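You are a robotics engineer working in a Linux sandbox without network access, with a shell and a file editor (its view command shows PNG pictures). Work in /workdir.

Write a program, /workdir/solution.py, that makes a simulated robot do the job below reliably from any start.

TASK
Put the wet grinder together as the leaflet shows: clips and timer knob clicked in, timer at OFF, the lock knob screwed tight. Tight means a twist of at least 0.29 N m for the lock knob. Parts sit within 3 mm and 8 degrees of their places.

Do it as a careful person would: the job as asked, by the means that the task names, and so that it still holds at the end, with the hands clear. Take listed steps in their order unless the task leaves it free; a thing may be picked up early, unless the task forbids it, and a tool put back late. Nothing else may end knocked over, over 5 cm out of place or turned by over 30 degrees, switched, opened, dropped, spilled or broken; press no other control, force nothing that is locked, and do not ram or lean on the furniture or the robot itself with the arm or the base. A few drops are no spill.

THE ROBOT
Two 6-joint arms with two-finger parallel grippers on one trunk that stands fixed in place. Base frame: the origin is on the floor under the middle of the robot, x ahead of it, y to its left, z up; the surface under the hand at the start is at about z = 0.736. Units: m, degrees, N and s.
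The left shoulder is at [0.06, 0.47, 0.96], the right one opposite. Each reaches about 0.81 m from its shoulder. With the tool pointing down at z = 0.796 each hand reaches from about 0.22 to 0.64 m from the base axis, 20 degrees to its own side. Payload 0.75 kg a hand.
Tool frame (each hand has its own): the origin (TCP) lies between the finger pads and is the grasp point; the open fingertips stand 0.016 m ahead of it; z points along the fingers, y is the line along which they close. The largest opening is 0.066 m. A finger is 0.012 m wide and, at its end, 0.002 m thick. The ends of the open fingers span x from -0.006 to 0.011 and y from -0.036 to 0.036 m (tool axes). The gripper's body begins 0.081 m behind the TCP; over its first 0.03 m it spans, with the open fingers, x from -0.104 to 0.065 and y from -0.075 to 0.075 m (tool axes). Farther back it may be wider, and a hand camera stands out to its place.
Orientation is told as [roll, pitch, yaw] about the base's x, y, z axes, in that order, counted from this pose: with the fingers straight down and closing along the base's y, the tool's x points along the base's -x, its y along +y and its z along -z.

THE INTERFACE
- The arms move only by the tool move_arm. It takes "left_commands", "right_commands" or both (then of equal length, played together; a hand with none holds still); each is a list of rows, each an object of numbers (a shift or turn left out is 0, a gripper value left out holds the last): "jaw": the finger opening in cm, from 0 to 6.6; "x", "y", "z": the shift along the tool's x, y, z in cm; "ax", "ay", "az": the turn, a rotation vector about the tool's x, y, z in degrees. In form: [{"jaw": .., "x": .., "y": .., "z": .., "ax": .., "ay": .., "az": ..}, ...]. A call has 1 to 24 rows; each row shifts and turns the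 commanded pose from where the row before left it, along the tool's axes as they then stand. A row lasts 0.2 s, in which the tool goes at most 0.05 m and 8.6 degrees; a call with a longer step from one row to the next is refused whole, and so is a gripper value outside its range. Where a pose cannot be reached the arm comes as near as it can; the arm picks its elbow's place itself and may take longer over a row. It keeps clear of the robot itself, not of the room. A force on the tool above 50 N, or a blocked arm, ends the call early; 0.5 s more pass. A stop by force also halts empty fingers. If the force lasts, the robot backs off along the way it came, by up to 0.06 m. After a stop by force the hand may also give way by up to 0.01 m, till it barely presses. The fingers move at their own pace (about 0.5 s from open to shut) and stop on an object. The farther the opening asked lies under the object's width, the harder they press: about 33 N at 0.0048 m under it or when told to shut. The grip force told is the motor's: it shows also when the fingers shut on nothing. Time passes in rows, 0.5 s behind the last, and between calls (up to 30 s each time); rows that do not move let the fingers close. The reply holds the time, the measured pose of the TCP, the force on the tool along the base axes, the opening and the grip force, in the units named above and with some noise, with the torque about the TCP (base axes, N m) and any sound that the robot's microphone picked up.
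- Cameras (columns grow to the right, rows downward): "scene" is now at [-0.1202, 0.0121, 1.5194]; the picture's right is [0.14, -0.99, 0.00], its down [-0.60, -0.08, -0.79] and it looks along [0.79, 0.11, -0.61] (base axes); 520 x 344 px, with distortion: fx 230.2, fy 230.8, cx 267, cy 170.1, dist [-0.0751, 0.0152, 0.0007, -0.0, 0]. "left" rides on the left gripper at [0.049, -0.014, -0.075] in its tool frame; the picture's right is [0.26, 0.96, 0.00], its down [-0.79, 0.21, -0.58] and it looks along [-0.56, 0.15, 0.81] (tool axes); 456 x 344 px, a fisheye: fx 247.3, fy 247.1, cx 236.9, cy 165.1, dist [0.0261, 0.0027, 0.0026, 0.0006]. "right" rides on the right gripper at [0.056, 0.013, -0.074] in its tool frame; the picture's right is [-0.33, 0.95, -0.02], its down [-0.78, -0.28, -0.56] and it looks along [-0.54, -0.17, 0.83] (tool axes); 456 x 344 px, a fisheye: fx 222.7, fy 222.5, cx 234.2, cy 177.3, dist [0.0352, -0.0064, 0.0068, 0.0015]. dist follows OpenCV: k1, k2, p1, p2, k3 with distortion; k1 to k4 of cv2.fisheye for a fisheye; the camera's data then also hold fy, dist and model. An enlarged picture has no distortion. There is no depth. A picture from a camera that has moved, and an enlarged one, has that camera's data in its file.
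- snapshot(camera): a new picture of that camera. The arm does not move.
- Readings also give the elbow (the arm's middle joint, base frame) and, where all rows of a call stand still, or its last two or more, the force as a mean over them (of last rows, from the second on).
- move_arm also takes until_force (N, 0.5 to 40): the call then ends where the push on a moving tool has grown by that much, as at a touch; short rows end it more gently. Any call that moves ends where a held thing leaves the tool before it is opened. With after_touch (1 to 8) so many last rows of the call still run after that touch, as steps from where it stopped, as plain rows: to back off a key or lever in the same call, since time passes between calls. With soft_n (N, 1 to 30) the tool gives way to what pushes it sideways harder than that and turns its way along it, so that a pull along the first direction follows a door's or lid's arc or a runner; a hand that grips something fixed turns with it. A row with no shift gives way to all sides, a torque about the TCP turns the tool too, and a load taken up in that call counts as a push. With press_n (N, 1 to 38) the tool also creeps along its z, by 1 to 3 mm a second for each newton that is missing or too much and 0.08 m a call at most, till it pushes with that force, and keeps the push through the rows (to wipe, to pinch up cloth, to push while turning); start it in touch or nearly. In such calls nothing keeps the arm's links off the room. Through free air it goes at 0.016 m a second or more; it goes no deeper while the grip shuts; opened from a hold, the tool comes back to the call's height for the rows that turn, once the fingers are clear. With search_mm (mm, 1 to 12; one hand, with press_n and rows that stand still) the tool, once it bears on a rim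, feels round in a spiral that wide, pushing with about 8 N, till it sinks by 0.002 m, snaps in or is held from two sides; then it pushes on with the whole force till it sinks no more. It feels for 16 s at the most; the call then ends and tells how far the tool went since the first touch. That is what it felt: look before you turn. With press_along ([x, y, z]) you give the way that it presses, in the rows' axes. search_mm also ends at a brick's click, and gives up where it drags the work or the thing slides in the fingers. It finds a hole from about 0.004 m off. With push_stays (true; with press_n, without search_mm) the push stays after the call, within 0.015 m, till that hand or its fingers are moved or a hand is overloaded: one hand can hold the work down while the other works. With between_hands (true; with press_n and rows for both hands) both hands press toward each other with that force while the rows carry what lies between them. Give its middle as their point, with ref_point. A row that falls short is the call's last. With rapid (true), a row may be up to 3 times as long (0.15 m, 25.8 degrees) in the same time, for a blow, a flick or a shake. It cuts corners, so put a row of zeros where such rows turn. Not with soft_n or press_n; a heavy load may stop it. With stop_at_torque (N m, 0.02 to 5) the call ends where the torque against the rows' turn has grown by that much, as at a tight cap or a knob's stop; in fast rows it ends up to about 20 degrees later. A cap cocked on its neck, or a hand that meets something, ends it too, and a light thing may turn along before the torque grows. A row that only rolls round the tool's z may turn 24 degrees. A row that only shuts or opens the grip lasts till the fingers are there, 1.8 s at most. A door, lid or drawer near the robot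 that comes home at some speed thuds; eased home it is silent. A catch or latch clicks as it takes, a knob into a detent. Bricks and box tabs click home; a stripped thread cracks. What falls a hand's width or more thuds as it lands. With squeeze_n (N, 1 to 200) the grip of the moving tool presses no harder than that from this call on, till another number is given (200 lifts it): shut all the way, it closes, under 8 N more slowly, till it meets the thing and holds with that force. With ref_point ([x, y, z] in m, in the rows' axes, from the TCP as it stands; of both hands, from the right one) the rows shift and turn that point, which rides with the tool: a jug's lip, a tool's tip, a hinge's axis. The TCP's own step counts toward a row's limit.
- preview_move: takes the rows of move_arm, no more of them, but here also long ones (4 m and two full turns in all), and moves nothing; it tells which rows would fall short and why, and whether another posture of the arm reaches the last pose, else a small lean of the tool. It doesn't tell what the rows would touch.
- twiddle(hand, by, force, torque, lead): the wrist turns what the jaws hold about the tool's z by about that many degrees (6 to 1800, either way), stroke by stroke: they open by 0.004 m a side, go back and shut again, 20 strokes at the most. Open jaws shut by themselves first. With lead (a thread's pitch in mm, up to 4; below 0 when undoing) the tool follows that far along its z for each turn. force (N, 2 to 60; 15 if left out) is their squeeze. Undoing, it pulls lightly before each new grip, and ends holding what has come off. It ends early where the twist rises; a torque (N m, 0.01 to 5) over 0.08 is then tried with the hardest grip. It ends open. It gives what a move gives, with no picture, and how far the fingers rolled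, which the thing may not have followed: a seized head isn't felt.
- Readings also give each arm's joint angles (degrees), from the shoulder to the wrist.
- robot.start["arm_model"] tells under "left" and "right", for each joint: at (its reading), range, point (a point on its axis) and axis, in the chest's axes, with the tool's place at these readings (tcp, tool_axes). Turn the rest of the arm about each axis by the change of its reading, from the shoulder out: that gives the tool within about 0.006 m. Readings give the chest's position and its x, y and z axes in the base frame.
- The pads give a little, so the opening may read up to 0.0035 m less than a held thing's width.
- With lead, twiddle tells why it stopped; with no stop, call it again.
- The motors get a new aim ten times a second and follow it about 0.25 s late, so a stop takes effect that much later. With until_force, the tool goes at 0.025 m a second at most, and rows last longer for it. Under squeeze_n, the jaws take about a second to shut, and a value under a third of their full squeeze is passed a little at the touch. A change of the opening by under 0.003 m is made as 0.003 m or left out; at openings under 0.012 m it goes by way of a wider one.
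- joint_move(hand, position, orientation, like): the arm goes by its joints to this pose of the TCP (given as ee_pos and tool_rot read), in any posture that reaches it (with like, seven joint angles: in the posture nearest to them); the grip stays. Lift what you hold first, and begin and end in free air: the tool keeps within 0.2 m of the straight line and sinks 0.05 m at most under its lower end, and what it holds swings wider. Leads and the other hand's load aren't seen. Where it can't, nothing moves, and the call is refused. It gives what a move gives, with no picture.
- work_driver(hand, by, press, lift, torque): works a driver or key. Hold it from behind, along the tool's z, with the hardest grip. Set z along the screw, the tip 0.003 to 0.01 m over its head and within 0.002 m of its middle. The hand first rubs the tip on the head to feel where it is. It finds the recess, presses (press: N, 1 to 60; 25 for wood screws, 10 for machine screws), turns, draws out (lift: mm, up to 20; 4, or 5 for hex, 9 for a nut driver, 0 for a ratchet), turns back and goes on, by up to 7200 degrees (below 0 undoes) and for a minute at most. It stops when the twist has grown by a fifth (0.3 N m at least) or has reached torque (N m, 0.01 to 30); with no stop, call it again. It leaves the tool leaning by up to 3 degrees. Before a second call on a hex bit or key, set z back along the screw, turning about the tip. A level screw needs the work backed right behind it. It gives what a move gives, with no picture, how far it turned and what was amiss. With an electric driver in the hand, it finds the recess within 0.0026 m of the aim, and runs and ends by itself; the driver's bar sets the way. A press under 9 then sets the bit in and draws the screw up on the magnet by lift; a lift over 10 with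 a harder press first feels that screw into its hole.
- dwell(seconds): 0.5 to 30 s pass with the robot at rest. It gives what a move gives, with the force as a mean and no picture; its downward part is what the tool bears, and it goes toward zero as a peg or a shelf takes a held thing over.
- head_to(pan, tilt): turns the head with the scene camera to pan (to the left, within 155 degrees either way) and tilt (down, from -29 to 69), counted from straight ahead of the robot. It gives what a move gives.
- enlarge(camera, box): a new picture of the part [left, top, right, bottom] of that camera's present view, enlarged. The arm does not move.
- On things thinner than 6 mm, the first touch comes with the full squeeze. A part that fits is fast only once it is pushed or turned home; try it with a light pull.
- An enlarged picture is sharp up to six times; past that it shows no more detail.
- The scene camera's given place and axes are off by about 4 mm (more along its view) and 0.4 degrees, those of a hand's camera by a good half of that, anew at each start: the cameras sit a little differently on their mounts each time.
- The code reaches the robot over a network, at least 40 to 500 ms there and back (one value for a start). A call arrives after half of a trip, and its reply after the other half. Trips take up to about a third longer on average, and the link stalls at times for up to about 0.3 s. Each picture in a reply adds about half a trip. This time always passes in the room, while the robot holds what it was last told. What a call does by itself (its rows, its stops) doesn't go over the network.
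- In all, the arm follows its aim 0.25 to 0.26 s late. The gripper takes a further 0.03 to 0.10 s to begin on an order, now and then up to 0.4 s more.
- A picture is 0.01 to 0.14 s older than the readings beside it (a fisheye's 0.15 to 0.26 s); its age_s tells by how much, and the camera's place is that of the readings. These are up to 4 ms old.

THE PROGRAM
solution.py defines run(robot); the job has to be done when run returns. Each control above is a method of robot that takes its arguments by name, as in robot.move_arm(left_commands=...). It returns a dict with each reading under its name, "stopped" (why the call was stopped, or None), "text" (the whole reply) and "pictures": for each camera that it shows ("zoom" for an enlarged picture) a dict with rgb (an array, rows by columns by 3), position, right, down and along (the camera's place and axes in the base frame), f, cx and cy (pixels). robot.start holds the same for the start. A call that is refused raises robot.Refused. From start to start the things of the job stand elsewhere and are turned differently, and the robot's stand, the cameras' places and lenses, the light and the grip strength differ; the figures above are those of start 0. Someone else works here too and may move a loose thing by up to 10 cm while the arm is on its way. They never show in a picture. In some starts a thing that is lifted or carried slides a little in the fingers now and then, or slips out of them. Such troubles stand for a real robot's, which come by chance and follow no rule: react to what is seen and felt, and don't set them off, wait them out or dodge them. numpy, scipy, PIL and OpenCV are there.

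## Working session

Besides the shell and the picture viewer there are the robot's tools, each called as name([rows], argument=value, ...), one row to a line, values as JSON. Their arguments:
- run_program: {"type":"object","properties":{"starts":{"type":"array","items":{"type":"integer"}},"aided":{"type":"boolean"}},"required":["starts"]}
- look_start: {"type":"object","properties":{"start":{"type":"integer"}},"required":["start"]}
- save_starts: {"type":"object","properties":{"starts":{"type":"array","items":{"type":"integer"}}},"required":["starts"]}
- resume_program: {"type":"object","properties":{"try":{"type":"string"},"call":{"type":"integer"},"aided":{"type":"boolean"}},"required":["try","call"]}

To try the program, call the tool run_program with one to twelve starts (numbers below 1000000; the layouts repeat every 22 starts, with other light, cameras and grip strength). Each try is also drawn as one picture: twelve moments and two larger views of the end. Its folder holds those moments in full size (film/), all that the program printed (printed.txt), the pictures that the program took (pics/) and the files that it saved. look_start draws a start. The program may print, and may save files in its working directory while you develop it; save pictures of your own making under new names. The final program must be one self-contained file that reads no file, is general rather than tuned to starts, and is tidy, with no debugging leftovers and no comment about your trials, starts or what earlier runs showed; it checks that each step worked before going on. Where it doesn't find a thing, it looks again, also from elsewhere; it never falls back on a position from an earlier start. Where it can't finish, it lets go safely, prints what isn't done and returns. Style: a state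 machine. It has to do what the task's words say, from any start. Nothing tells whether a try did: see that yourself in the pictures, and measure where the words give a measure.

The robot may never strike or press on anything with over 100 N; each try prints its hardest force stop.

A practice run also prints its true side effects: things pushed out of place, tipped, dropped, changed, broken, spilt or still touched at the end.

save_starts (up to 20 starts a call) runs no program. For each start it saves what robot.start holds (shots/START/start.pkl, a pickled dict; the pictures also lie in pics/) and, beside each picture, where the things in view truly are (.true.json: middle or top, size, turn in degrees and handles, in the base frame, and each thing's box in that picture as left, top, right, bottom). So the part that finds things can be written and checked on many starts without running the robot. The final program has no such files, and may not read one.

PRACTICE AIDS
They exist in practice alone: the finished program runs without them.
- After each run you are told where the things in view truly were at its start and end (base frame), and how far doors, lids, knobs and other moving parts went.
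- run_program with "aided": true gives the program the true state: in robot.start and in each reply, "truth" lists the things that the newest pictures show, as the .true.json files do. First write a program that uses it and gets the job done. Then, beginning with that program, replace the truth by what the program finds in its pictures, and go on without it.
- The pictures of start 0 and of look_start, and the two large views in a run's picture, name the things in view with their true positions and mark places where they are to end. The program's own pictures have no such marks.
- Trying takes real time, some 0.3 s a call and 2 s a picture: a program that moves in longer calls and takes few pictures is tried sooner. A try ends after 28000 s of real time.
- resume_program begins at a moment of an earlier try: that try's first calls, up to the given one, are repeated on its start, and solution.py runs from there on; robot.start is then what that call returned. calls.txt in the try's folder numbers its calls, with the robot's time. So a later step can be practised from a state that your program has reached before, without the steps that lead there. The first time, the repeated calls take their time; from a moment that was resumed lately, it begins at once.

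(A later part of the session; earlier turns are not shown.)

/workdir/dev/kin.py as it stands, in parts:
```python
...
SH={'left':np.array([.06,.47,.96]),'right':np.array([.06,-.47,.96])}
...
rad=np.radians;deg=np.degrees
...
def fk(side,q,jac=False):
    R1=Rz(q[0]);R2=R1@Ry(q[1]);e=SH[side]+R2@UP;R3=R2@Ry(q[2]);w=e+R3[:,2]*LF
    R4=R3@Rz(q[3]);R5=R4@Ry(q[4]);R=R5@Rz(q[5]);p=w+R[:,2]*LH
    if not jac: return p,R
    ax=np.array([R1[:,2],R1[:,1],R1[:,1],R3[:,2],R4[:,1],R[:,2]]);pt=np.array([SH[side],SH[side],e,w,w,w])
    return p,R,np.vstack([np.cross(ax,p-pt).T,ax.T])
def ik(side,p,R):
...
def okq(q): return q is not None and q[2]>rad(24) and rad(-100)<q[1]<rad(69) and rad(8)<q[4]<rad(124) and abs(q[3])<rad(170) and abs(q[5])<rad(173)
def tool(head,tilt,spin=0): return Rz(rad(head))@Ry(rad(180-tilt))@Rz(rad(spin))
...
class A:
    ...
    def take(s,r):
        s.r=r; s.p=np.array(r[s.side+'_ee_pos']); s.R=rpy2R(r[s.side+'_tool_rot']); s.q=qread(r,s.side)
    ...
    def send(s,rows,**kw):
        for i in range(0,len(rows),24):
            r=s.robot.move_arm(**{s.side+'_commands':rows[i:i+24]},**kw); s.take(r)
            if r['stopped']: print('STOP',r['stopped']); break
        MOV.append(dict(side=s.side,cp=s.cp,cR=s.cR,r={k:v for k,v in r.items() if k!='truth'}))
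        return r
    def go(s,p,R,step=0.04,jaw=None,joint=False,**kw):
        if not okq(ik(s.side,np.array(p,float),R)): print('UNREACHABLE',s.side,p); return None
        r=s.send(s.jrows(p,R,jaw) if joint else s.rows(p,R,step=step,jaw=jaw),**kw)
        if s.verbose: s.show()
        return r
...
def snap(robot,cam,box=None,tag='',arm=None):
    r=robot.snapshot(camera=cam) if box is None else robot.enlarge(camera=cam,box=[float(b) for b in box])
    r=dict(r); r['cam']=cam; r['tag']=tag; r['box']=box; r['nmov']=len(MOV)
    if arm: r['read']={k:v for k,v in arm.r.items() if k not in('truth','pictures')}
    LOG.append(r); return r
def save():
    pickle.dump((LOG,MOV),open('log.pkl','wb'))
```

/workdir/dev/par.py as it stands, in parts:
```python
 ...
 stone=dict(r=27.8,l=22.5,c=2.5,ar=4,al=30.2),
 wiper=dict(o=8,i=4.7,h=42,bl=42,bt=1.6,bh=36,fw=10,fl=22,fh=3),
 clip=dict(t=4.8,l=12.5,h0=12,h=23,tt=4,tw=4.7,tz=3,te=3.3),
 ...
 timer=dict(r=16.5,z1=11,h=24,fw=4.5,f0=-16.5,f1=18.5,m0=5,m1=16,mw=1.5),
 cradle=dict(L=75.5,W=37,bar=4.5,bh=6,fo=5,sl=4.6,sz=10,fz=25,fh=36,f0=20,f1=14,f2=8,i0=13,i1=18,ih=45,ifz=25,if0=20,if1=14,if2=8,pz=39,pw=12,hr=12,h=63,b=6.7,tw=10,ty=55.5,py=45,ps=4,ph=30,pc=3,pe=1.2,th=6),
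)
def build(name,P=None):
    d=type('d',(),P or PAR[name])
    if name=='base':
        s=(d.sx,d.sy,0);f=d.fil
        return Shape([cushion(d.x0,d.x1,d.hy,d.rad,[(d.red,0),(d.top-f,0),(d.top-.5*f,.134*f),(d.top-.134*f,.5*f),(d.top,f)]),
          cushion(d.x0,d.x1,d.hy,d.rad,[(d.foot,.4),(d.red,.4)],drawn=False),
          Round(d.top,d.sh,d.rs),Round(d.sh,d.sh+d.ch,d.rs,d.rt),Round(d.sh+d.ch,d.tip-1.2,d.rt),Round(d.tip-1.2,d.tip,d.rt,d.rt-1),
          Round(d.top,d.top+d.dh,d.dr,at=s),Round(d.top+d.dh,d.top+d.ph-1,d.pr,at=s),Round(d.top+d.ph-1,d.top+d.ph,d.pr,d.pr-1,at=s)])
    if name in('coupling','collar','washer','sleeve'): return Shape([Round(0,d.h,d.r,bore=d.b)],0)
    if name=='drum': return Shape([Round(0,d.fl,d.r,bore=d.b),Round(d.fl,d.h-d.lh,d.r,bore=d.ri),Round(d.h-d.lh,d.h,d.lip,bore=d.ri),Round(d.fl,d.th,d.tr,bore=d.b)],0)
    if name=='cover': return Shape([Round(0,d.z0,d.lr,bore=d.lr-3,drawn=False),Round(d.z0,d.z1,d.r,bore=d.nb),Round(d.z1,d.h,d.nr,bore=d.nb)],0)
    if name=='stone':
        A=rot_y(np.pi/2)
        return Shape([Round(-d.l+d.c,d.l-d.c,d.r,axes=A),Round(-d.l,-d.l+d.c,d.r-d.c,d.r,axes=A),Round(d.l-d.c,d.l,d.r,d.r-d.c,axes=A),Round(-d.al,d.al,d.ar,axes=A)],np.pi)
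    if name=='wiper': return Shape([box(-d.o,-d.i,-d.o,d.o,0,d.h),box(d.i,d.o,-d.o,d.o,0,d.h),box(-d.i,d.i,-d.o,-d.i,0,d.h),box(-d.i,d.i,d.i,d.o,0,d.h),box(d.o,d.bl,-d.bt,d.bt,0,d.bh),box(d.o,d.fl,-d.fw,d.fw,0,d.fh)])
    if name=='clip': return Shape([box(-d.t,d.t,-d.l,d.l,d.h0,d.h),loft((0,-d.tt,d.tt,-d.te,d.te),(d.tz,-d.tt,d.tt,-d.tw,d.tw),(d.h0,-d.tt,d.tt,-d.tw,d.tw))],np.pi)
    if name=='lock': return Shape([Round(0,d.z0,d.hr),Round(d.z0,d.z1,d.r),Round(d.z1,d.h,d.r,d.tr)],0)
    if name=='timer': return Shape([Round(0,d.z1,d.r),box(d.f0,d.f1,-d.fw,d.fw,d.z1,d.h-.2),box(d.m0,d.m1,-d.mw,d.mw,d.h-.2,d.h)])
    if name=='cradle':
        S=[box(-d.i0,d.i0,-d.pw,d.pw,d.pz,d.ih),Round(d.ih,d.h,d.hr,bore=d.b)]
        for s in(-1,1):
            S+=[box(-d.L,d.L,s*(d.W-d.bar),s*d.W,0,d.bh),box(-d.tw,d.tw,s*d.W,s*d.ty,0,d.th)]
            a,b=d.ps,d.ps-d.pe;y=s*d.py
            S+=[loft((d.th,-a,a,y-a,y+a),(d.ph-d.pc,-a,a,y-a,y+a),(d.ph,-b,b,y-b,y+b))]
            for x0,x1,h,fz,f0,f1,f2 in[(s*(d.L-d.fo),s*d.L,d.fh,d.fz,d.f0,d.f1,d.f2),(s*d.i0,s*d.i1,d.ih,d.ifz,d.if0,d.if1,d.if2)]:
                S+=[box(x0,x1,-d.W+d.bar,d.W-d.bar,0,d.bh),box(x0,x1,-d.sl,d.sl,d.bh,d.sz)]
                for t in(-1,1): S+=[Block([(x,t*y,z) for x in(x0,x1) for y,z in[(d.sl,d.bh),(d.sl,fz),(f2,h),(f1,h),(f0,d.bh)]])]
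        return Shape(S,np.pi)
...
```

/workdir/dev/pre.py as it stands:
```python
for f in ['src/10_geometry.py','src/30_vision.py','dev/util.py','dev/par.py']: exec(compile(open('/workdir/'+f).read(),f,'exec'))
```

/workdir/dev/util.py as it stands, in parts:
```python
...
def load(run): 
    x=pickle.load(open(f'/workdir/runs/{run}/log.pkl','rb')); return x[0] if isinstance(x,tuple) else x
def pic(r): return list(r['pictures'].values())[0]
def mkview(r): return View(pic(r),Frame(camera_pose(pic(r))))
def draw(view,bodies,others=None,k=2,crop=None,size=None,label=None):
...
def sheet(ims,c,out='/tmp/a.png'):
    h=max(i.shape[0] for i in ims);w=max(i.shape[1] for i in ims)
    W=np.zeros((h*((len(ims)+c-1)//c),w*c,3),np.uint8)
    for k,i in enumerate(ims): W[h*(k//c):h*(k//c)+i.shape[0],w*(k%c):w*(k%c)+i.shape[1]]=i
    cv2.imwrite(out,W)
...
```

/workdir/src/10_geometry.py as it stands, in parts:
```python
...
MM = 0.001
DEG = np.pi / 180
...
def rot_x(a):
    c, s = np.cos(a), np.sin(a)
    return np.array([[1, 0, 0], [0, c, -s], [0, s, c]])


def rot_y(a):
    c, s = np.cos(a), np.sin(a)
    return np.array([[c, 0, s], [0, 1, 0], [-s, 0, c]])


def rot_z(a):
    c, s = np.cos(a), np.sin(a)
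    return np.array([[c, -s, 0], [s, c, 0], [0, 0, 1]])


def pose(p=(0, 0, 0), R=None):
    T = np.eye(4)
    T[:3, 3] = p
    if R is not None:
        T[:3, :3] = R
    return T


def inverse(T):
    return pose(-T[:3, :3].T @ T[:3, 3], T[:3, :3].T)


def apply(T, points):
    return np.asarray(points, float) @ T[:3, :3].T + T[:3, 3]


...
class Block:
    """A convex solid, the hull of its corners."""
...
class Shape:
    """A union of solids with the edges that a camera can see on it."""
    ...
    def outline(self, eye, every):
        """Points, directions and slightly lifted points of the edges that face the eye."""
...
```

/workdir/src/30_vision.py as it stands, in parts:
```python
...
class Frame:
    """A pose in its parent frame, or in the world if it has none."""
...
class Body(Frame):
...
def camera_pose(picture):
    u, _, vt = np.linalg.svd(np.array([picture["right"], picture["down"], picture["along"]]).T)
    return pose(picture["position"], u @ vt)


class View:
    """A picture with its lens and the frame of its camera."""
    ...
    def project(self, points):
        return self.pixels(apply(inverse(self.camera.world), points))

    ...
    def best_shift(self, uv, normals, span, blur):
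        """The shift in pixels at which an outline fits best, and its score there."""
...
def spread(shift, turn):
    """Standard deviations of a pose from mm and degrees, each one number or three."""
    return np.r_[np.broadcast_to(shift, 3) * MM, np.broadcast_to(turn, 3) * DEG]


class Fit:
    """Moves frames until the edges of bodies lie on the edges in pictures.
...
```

View /tmp/a.png

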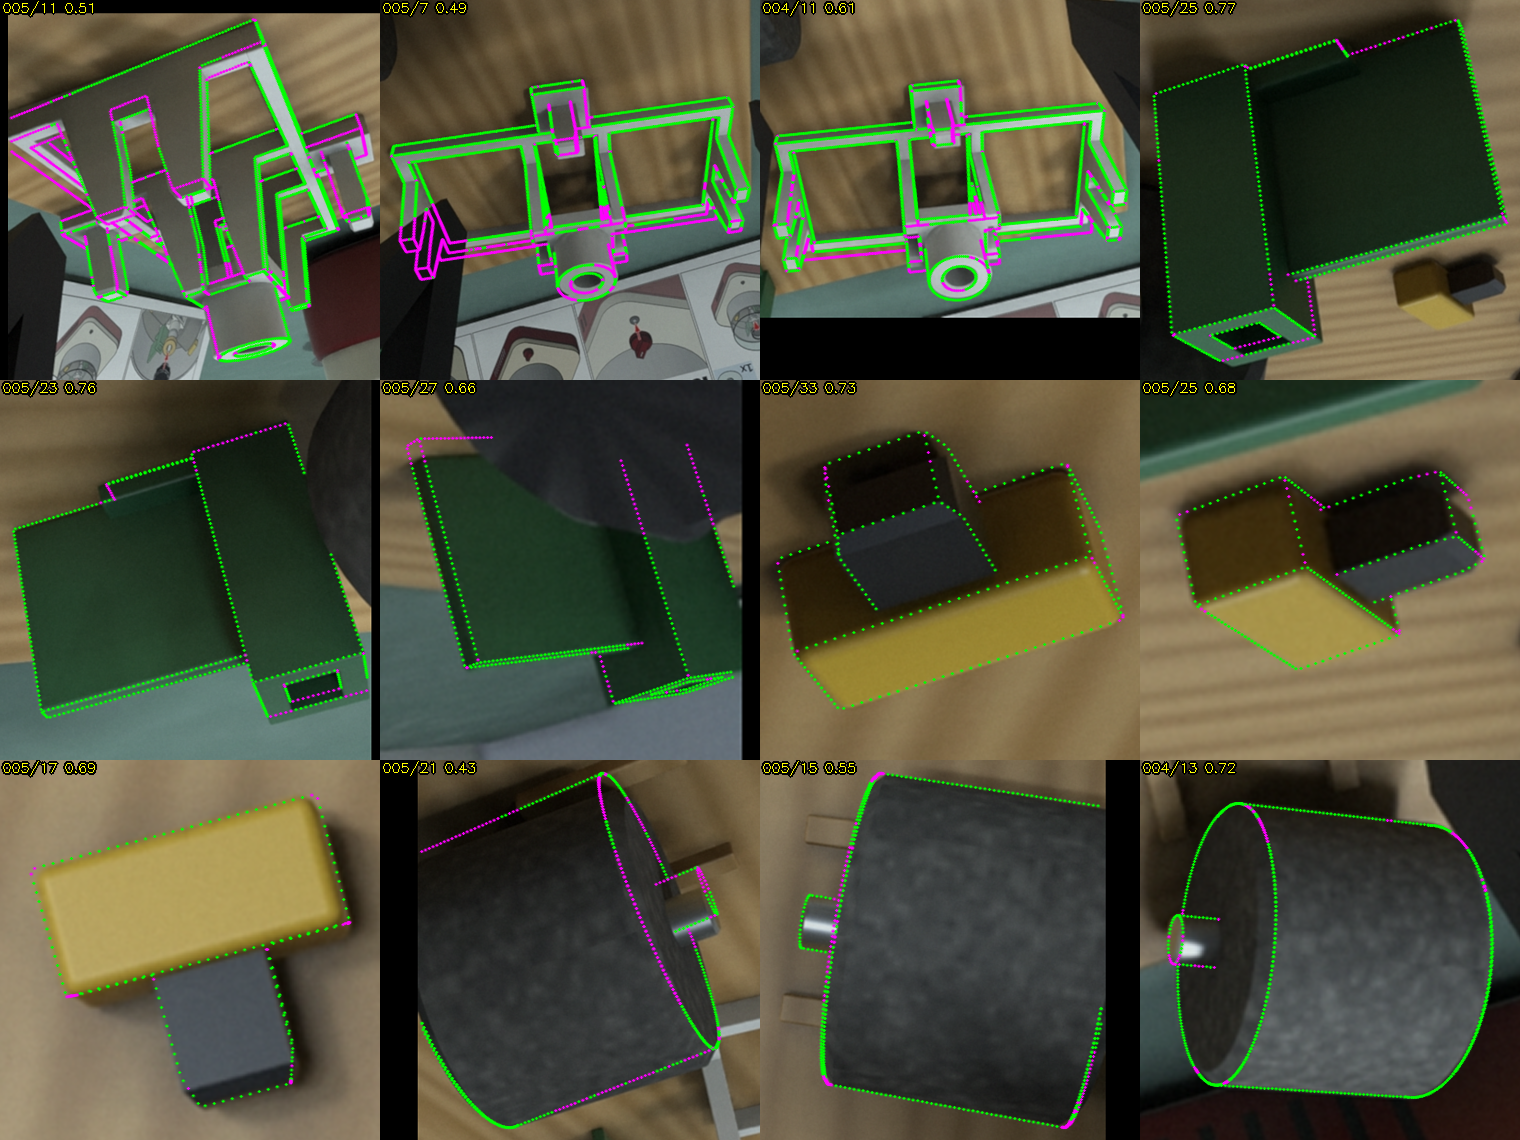

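```bash
cd /workdir
cat > dev/e8.py <<'E'
def sproj(c,P):
    R=np.array([c['right'],c['down'],c['along']]);x=(np.array(P)-c['position'])@R.T;u=x[...,:2]/x[...,2:]
    r2=(u**2).sum(-1,keepdims=True);k=c['dist'];return u*(1+k[0]*r2+k[1]*r2**2)*[c['f'],c['fy']]+[c['cx'],c['cy']],x[...,2]
def run(robot):
    L=A(robot,'left');R=A(robot,'right');L.verbose=R.verbose=False
    park={'left':[0.25,0.47,1.08],'right':[0.25,-0.44,1.08]}
    for a in(L,R): a.go(park[a.side],tool(0,0),joint=True)
    robot.head_to(pan=0,tilt=47)
    r=snap(robot,'scene',tag='scene');c=r['pictures']['scene'];T={t['name']:np.array(t['centre']) for t in r['truth']}
    def z(P,half,tag):
        u,d=sproj(c,P);h=half/d*c['f'];snap(robot,'scene',[u[0]-h,u[1]-h*.66,u[0]+h,u[1]+h*.66],tag=tag)
    z(T['grinder motor base']-[0,0,.02],.24,'base')
    z(T['roller cradle']+[-.05,-.04,0],.18,'far')
    z((T['drive coupling']+T['lock knob'])/2+[.04,0,0],.18,'near')
    z((T['grinder drum']+T['drum cover'])/2,.3,'left')
    rng=np.random.default_rng(1)
    for a,n in((R,30),(L,14)):
        s=1 if a is L else -1;k=0
        while k<n:
            p=np.array([rng.uniform(.33,.62),s*rng.uniform(0,.36),rng.uniform(.86,1.03)])
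            h=deg(np.arctan2(*(p-SH[a.side])[1::-1]));O=tool(h+rng.uniform(-50,50),rng.uniform(0,35),rng.uniform(-70,70))
            near=np.linalg.norm((p-T['grinder motor base'])[:2])
            if not okq(ik(a.side,p,O)) or (near<.2 and p[2]<.99) or (a is L and p[2]<.9): continue
            cp=p+O@a.camp;al=O@a.camR[:,2]
            cand=[(np.dot(al,v-cp)/np.linalg.norm(v-cp),nm) for nm,v in T.items() if 'board' not in nm]
            if max(cand)[0]<.97: continue
            up=np.array([a.cp[0],a.cp[1],0])*.85+SH[a.side]*.15;up[2]=1.03
            a.go(up,a.cR,joint=True)
            up=p*.88+SH[a.side]*.12;up[2]=1.03
            a.go(up,O,joint=True)
            q=ik(a.side,p,O)+rad(rng.uniform(-1,1,6)*[2,1,1,3,3,4])
            a.go(*fk(a.side,q),joint=True)
            a.go(p,O);a.take(robot.dwell(seconds=.5));snap(robot,a.side,tag='cal',arm=a)
            if a is R and p[2]<.95: snap(robot,a.side,[a.c['cx']-95,a.c['cy']-95,a.c['cx']+95,a.c['cy']+95],tag='zoom',arm=a)
            k+=1
        up=a.cp*.85+SH[a.side]*.15;up[2]=1.03;a.go(up,a.cR,joint=True)
        a.go(park[a.side],tool(0,0),joint=True)
        for jaw in(4,2,0.5,6.6):
            a.send([{'jaw':jaw}]);a.take(robot.dwell(seconds=.5));snap(robot,a.side,tag='jaw',arm=a)
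    save()
E
cat dev/kin.py dev/e8.py > solution.py
```

```text
(no output)
```

run_program(starts=[6], aided=true)

```text
start 6: the program ran to its end; ended at 421 s after 316 calls; force stops 0; side effects: none; picture: runs/011_start6/film.png
truly, at the start (base frame, m): grinder motor base middle [0.469, 0.034, 0.851], turned -97.0 degrees; drive coupling middle [0.359, -0.156, 0.76], turned -79.0 degrees; grinder drum middle [0.37, 0.333, 0.797], turned -3.0 degrees; seal collar middle [0.354, -0.204, 0.759], turned -84.0 degrees; roller cradle middle [0.626, -0.222, 0.786], turned 87.0 degrees; roller stone middle [0.517, -0.18, 0.781], turned 85.0 degrees; batter wiper middle [0.591, -0.354, 0.775], turned -31.0 degrees; roller stone middle [0.512, -0.263, 0.782], turned 73.0 degrees; batter wiper middle [0.514, -0.352, 0.775], turned -151.0 degrees; pressure sleeve middle [0.52, 0.407, 0.763], turned -145.0 degrees; thrust washer middle [0.353, -0.278, 0.759], turned -29.0 degrees; drum cover middle [0.617, 0.299, 0.765], turned 138.0 degrees; axle clip middle [0.437, -0.161, 0.759], turned -45.0 degrees; axle clip middle [0.442, -0.289, 0.759], turned -41.0 degrees; lock knob middle [0.344, -0.393, 0.768], turned -172.0 degrees; timer knob middle [0.414, -0.326, 0.766], turned -5.0 degrees
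truly, at the end (base frame, m): grinder motor base middle [0.469, 0.034, 0.851], turned -97.0 degrees; drive coupling middle [0.359, -0.156, 0.76], turned -79.0 degrees; grinder drum middle [0.37, 0.333, 0.797], turned -3.0 degrees; seal collar middle [0.354, -0.204, 0.759], turned -84.0 degrees; roller cradle middle [0.626, -0.222, 0.786], turned 87.0 degrees; roller stone middle [0.517, -0.18, 0.781], turned 85.0 degrees; batter wiper middle [0.591, -0.354, 0.775], turned -31.0 degrees; roller stone middle [0.512, -0.263, 0.782], turned 73.0 degrees; batter wiper middle [0.514, -0.352, 0.775], turned -151.0 degrees; pressure sleeve middle [0.52, 0.407, 0.763], turned -145.0 degrees; thrust washer middle [0.353, -0.278, 0.759], turned -29.0 degrees; drum cover middle [0.617, 0.299, 0.765], turned 138.0 degrees; axle clip middle [0.437, -0.161, 0.759], turned -45.0 degrees; axle clip middle [0.442, -0.289, 0.759], turned -41.0 degrees; lock knob middle [0.344, -0.393, 0.768], turned -172.0 degrees; timer knob middle [0.414, -0.326, 0.766], turned -5.0 degrees
```

```bash
cd /workdir; rm dev/par.json; sed -i 's/W=37,bar=4.5,bh=6,fo=5,sl=4.6,sz=10,fz=25,fh=36/W=36.4,bar=5,bh=6,fo=6,sl=5,sz=14,fz=30,fh=36/; s/f2=8,i0=13,i1=18/f2=7,i0=13.8,i1=19.8/; s/ifz=25,if0=20,if1=14,if2=8,pz=39,pw=12/ifz=38,if0=20,if1=13.5,if2=7,pz=40,pw=13/; s/ps=4,ph=30/ps=5,pt=3.5,ph=32/; s/y=s\*d.py/y=s*d.py;c,e=d.pt,d.pt-d.pe/; s/y-a,y+a/y-c,y+c/g; s/y-b,y+b/y-e,y+e/' dev/par.py
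python3 - <<'E'
s=open('/workdir/dev/par.py').read()
s=s.replace("wiper=dict(o=8,i=4.7,h=42,bl=42,bt=1.6,bh=36,fw=10,fl=22,fh=3)","wiper=dict(o=7.5,oy=9,i=4,iy=5.5,h=42,bl=42.5,bt=1.8,bh=35,fw=8,fl=23.6,fh=3)")
s=s.replace("box(-d.o,-d.i,-d.o,d.o,0,d.h),box(d.i,d.o,-d.o,d.o,0,d.h),box(-d.i,d.i,-d.o,-d.i,0,d.h),box(-d.i,d.i,d.i,d.o,0,d.h)","box(-d.o,-d.i,-d.oy,d.oy,0,d.h),box(d.i,d.o,-d.oy,d.oy,0,d.h),box(-d.i,d.i,-d.oy,-d.iy,0,d.h),box(-d.i,d.i,d.iy,d.oy,0,d.h)")
open('/workdir/dev/par.py','w').write(s)
E
python3 dev/dims.py base,drum,cover,coupling,collar,washer,sleeve,lock,timer; ls runs | tail -1
```

```text
base 17 x0=-161.0 x1=111.0 hy=118.9 rad=41.7 top=81.8? red=59.1? fil=6.6? foot=6.0? inred=0.0? rs=5.8 sh=200.3 ch=2.3 rt=3.5 tip=216.0 sx=-124.8 sy=-63.2 dr=7.5 dh=4.4? pr=2.7 ph=13.2?
drum 5 r=92.9 ri=90.7 lip=95.2 lh=0.1 h=88.0 fl=12.0? tr=11.5 th=40.7? b=6.2
cover 5 r=96.0 z0=9.7? z1=9.8? nr=27.1 nb=23.5 h=25.0 lr=89.0?
coupling 8 r=26.0 h=10.2 b=6.1
collar 11 r=11.5 h=8.1 b=5.9
washer 13 r=16.3 h=7.7 b=6.6
sleeve 1 r=10.5 h=20.0? b=6.7
lock 8 r=19.4 z0=11.9 z1=23.6 h=28.0 hr=12.3 tr=13.8?
timer 12 r=16.5 z1=10.7 h=24.0 fw=4.8 f0=-15.6 f1=17.2 m0=3.0 m1=15.9 mw=1.5
011_start6
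```

```bash
cd /workdir; cat >> dev/par.py <<'E'
FP=dict(tz=16,tp=5.5,tm=-5.5,ti=0,to=2,bp=28,bm=-27,bi=3,bo=22,bpo=28,bmo=-27,bip=3)
def finger(s,P=None):
    d=type('d',(),P or FP)
    return Shape([Block([(x,s*y,z) for x,y,z in[(d.tp,d.ti,d.tz),(d.tm,d.ti,d.tz),(d.tp,d.to,d.tz),(d.tm,d.to,d.tz),(d.bp,d.bip,-45),(d.bm,d.bi,-45),(d.bpo,d.bo,-45),(d.bmo,d.bo,-45)]])])
def rpy2R(rpy): return Rotation.from_euler('xyz',rpy,degrees=True).as_matrix()@np.diag([-1.,1,-1])
def readpose(r,side): return pose(r[side+'_ee_pos'],rpy2R(r[side+'_tool_rot']))
def fingers(hand,w,P=None): return [Body('finger',finger(s,P),pose((0,s*w/2,0)),hand) for s in(-1,1)]
E
cat > /tmp/t.py <<'E'
exec(open('/workdir/dev/pre.py').read())
L=load('011_start6');ims=[]
for r in [r for r in L if r['tag']=='jaw']:
    s=r['cam'];H=Frame(readpose(r['read'],s));C=Frame(inverse(H.T)@camera_pose(pic(r)),H);v=View(pic(r),C);w=r['read'][s+'_gripper_width']
    v.rgb=255*(v.rgb/255)**.5
    if abs(w-.04)>.005: ims.append(draw(v,fingers(H,w),k=1.2,label=s+str(w)))
LOG,MOV=pickle.load(open('runs/005_start0/log.pkl','rb'))
for r in [LOG[0],LOG[1],LOG[3]]:
    rd=r['read'];H=Frame(readpose(rd,'right'));v=mkview(r);F=fingers(H,rd['right_gripper_width']);best=None;T0=v.camera.T
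    for roll in range(-8,9):
        v.camera.T=T0@pose(R=rot_z(roll*DEG));O=[v.outline(b,F) for b in F];s,q=v.best_shift(np.vstack([o[1] for o in O]),np.vstack([o[2] for o in O]),70,2)
        if best is None or q>best[0]: best=(q,v.camera.T@pose(R=rot_y(-s[0]/v.focus[0])@rot_x(s[1]/v.focus[0])))
    v.camera.T=best[1];Fit([(v,f) for f in F],{H:spread(5,2)},F).run(3,2,1);v.rgb=255*(v.rgb/255)**.5
    im=draw(v,F,k=1.2)
    ax=0 if r is LOG[0] else 1
    for a in range(-120,121,20):
        for z in range(-180,21,20):
            P=np.zeros(3);P[ax]=a*MM;P[2]=z*MM;u=v.project(apply(H.T,P))*1.2;cv2.circle(im,(int(u[0]),int(u[1])),2 if a%100 or z%100 else 4,(0,255,255),-1)
    ims.append(im)
sheet(ims,3)
E
python3 /tmp/t.py
```

```text
(no output)
```

View /tmp/a.png

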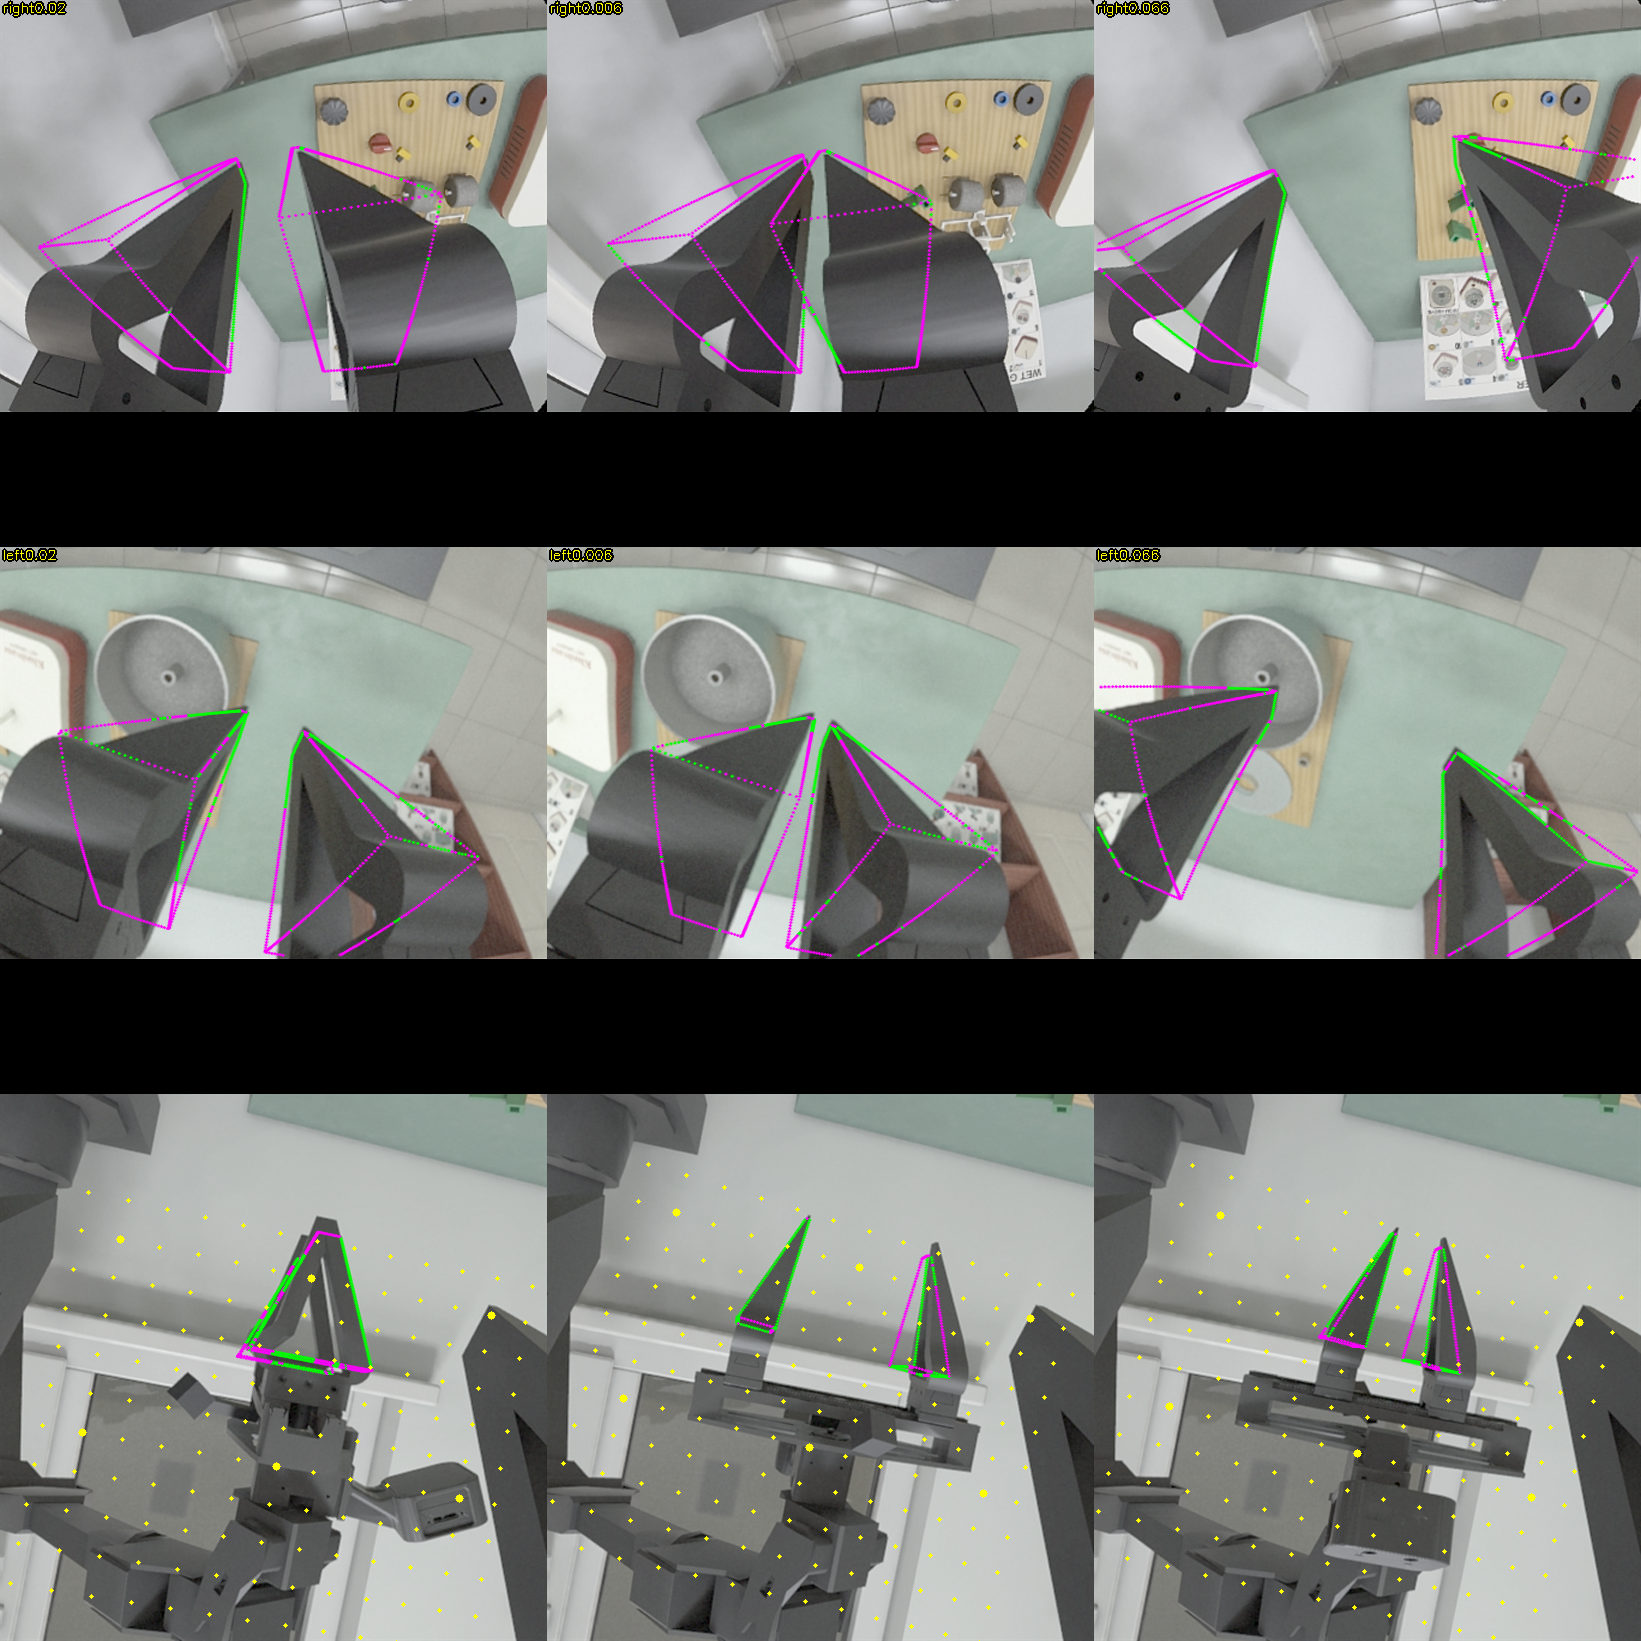

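```bash
cd /workdir && ls && ls src dev tools && wc -l src/* dev/*.py
```

```text
dev
pics
runs
shots
solution.py
src
start0
tools
dev:
base0.py
dims.py
e1.py
e2.py
e3.py
e4.py
e5.py
e6.py
e7.py
e8.py
kin.py
par.json
par.py
pre.py
util.py

src:
10_geometry.py
30_vision.py

tools:
mont.py
plot.py
  265 src/10_geometry.py
  250 src/30_vision.py
   40 dev/base0.py
   61 dev/dims.py
   21 dev/e1.py
   35 dev/e2.py
   25 dev/e3.py
   34 dev/e4.py
   26 dev/e5.py
   10 dev/e6.py
   16 dev/e7.py
   40 dev/e8.py
   84 dev/kin.py
   64 dev/par.py
    1 dev/pre.py
   30 dev/util.py
 1002 total
```

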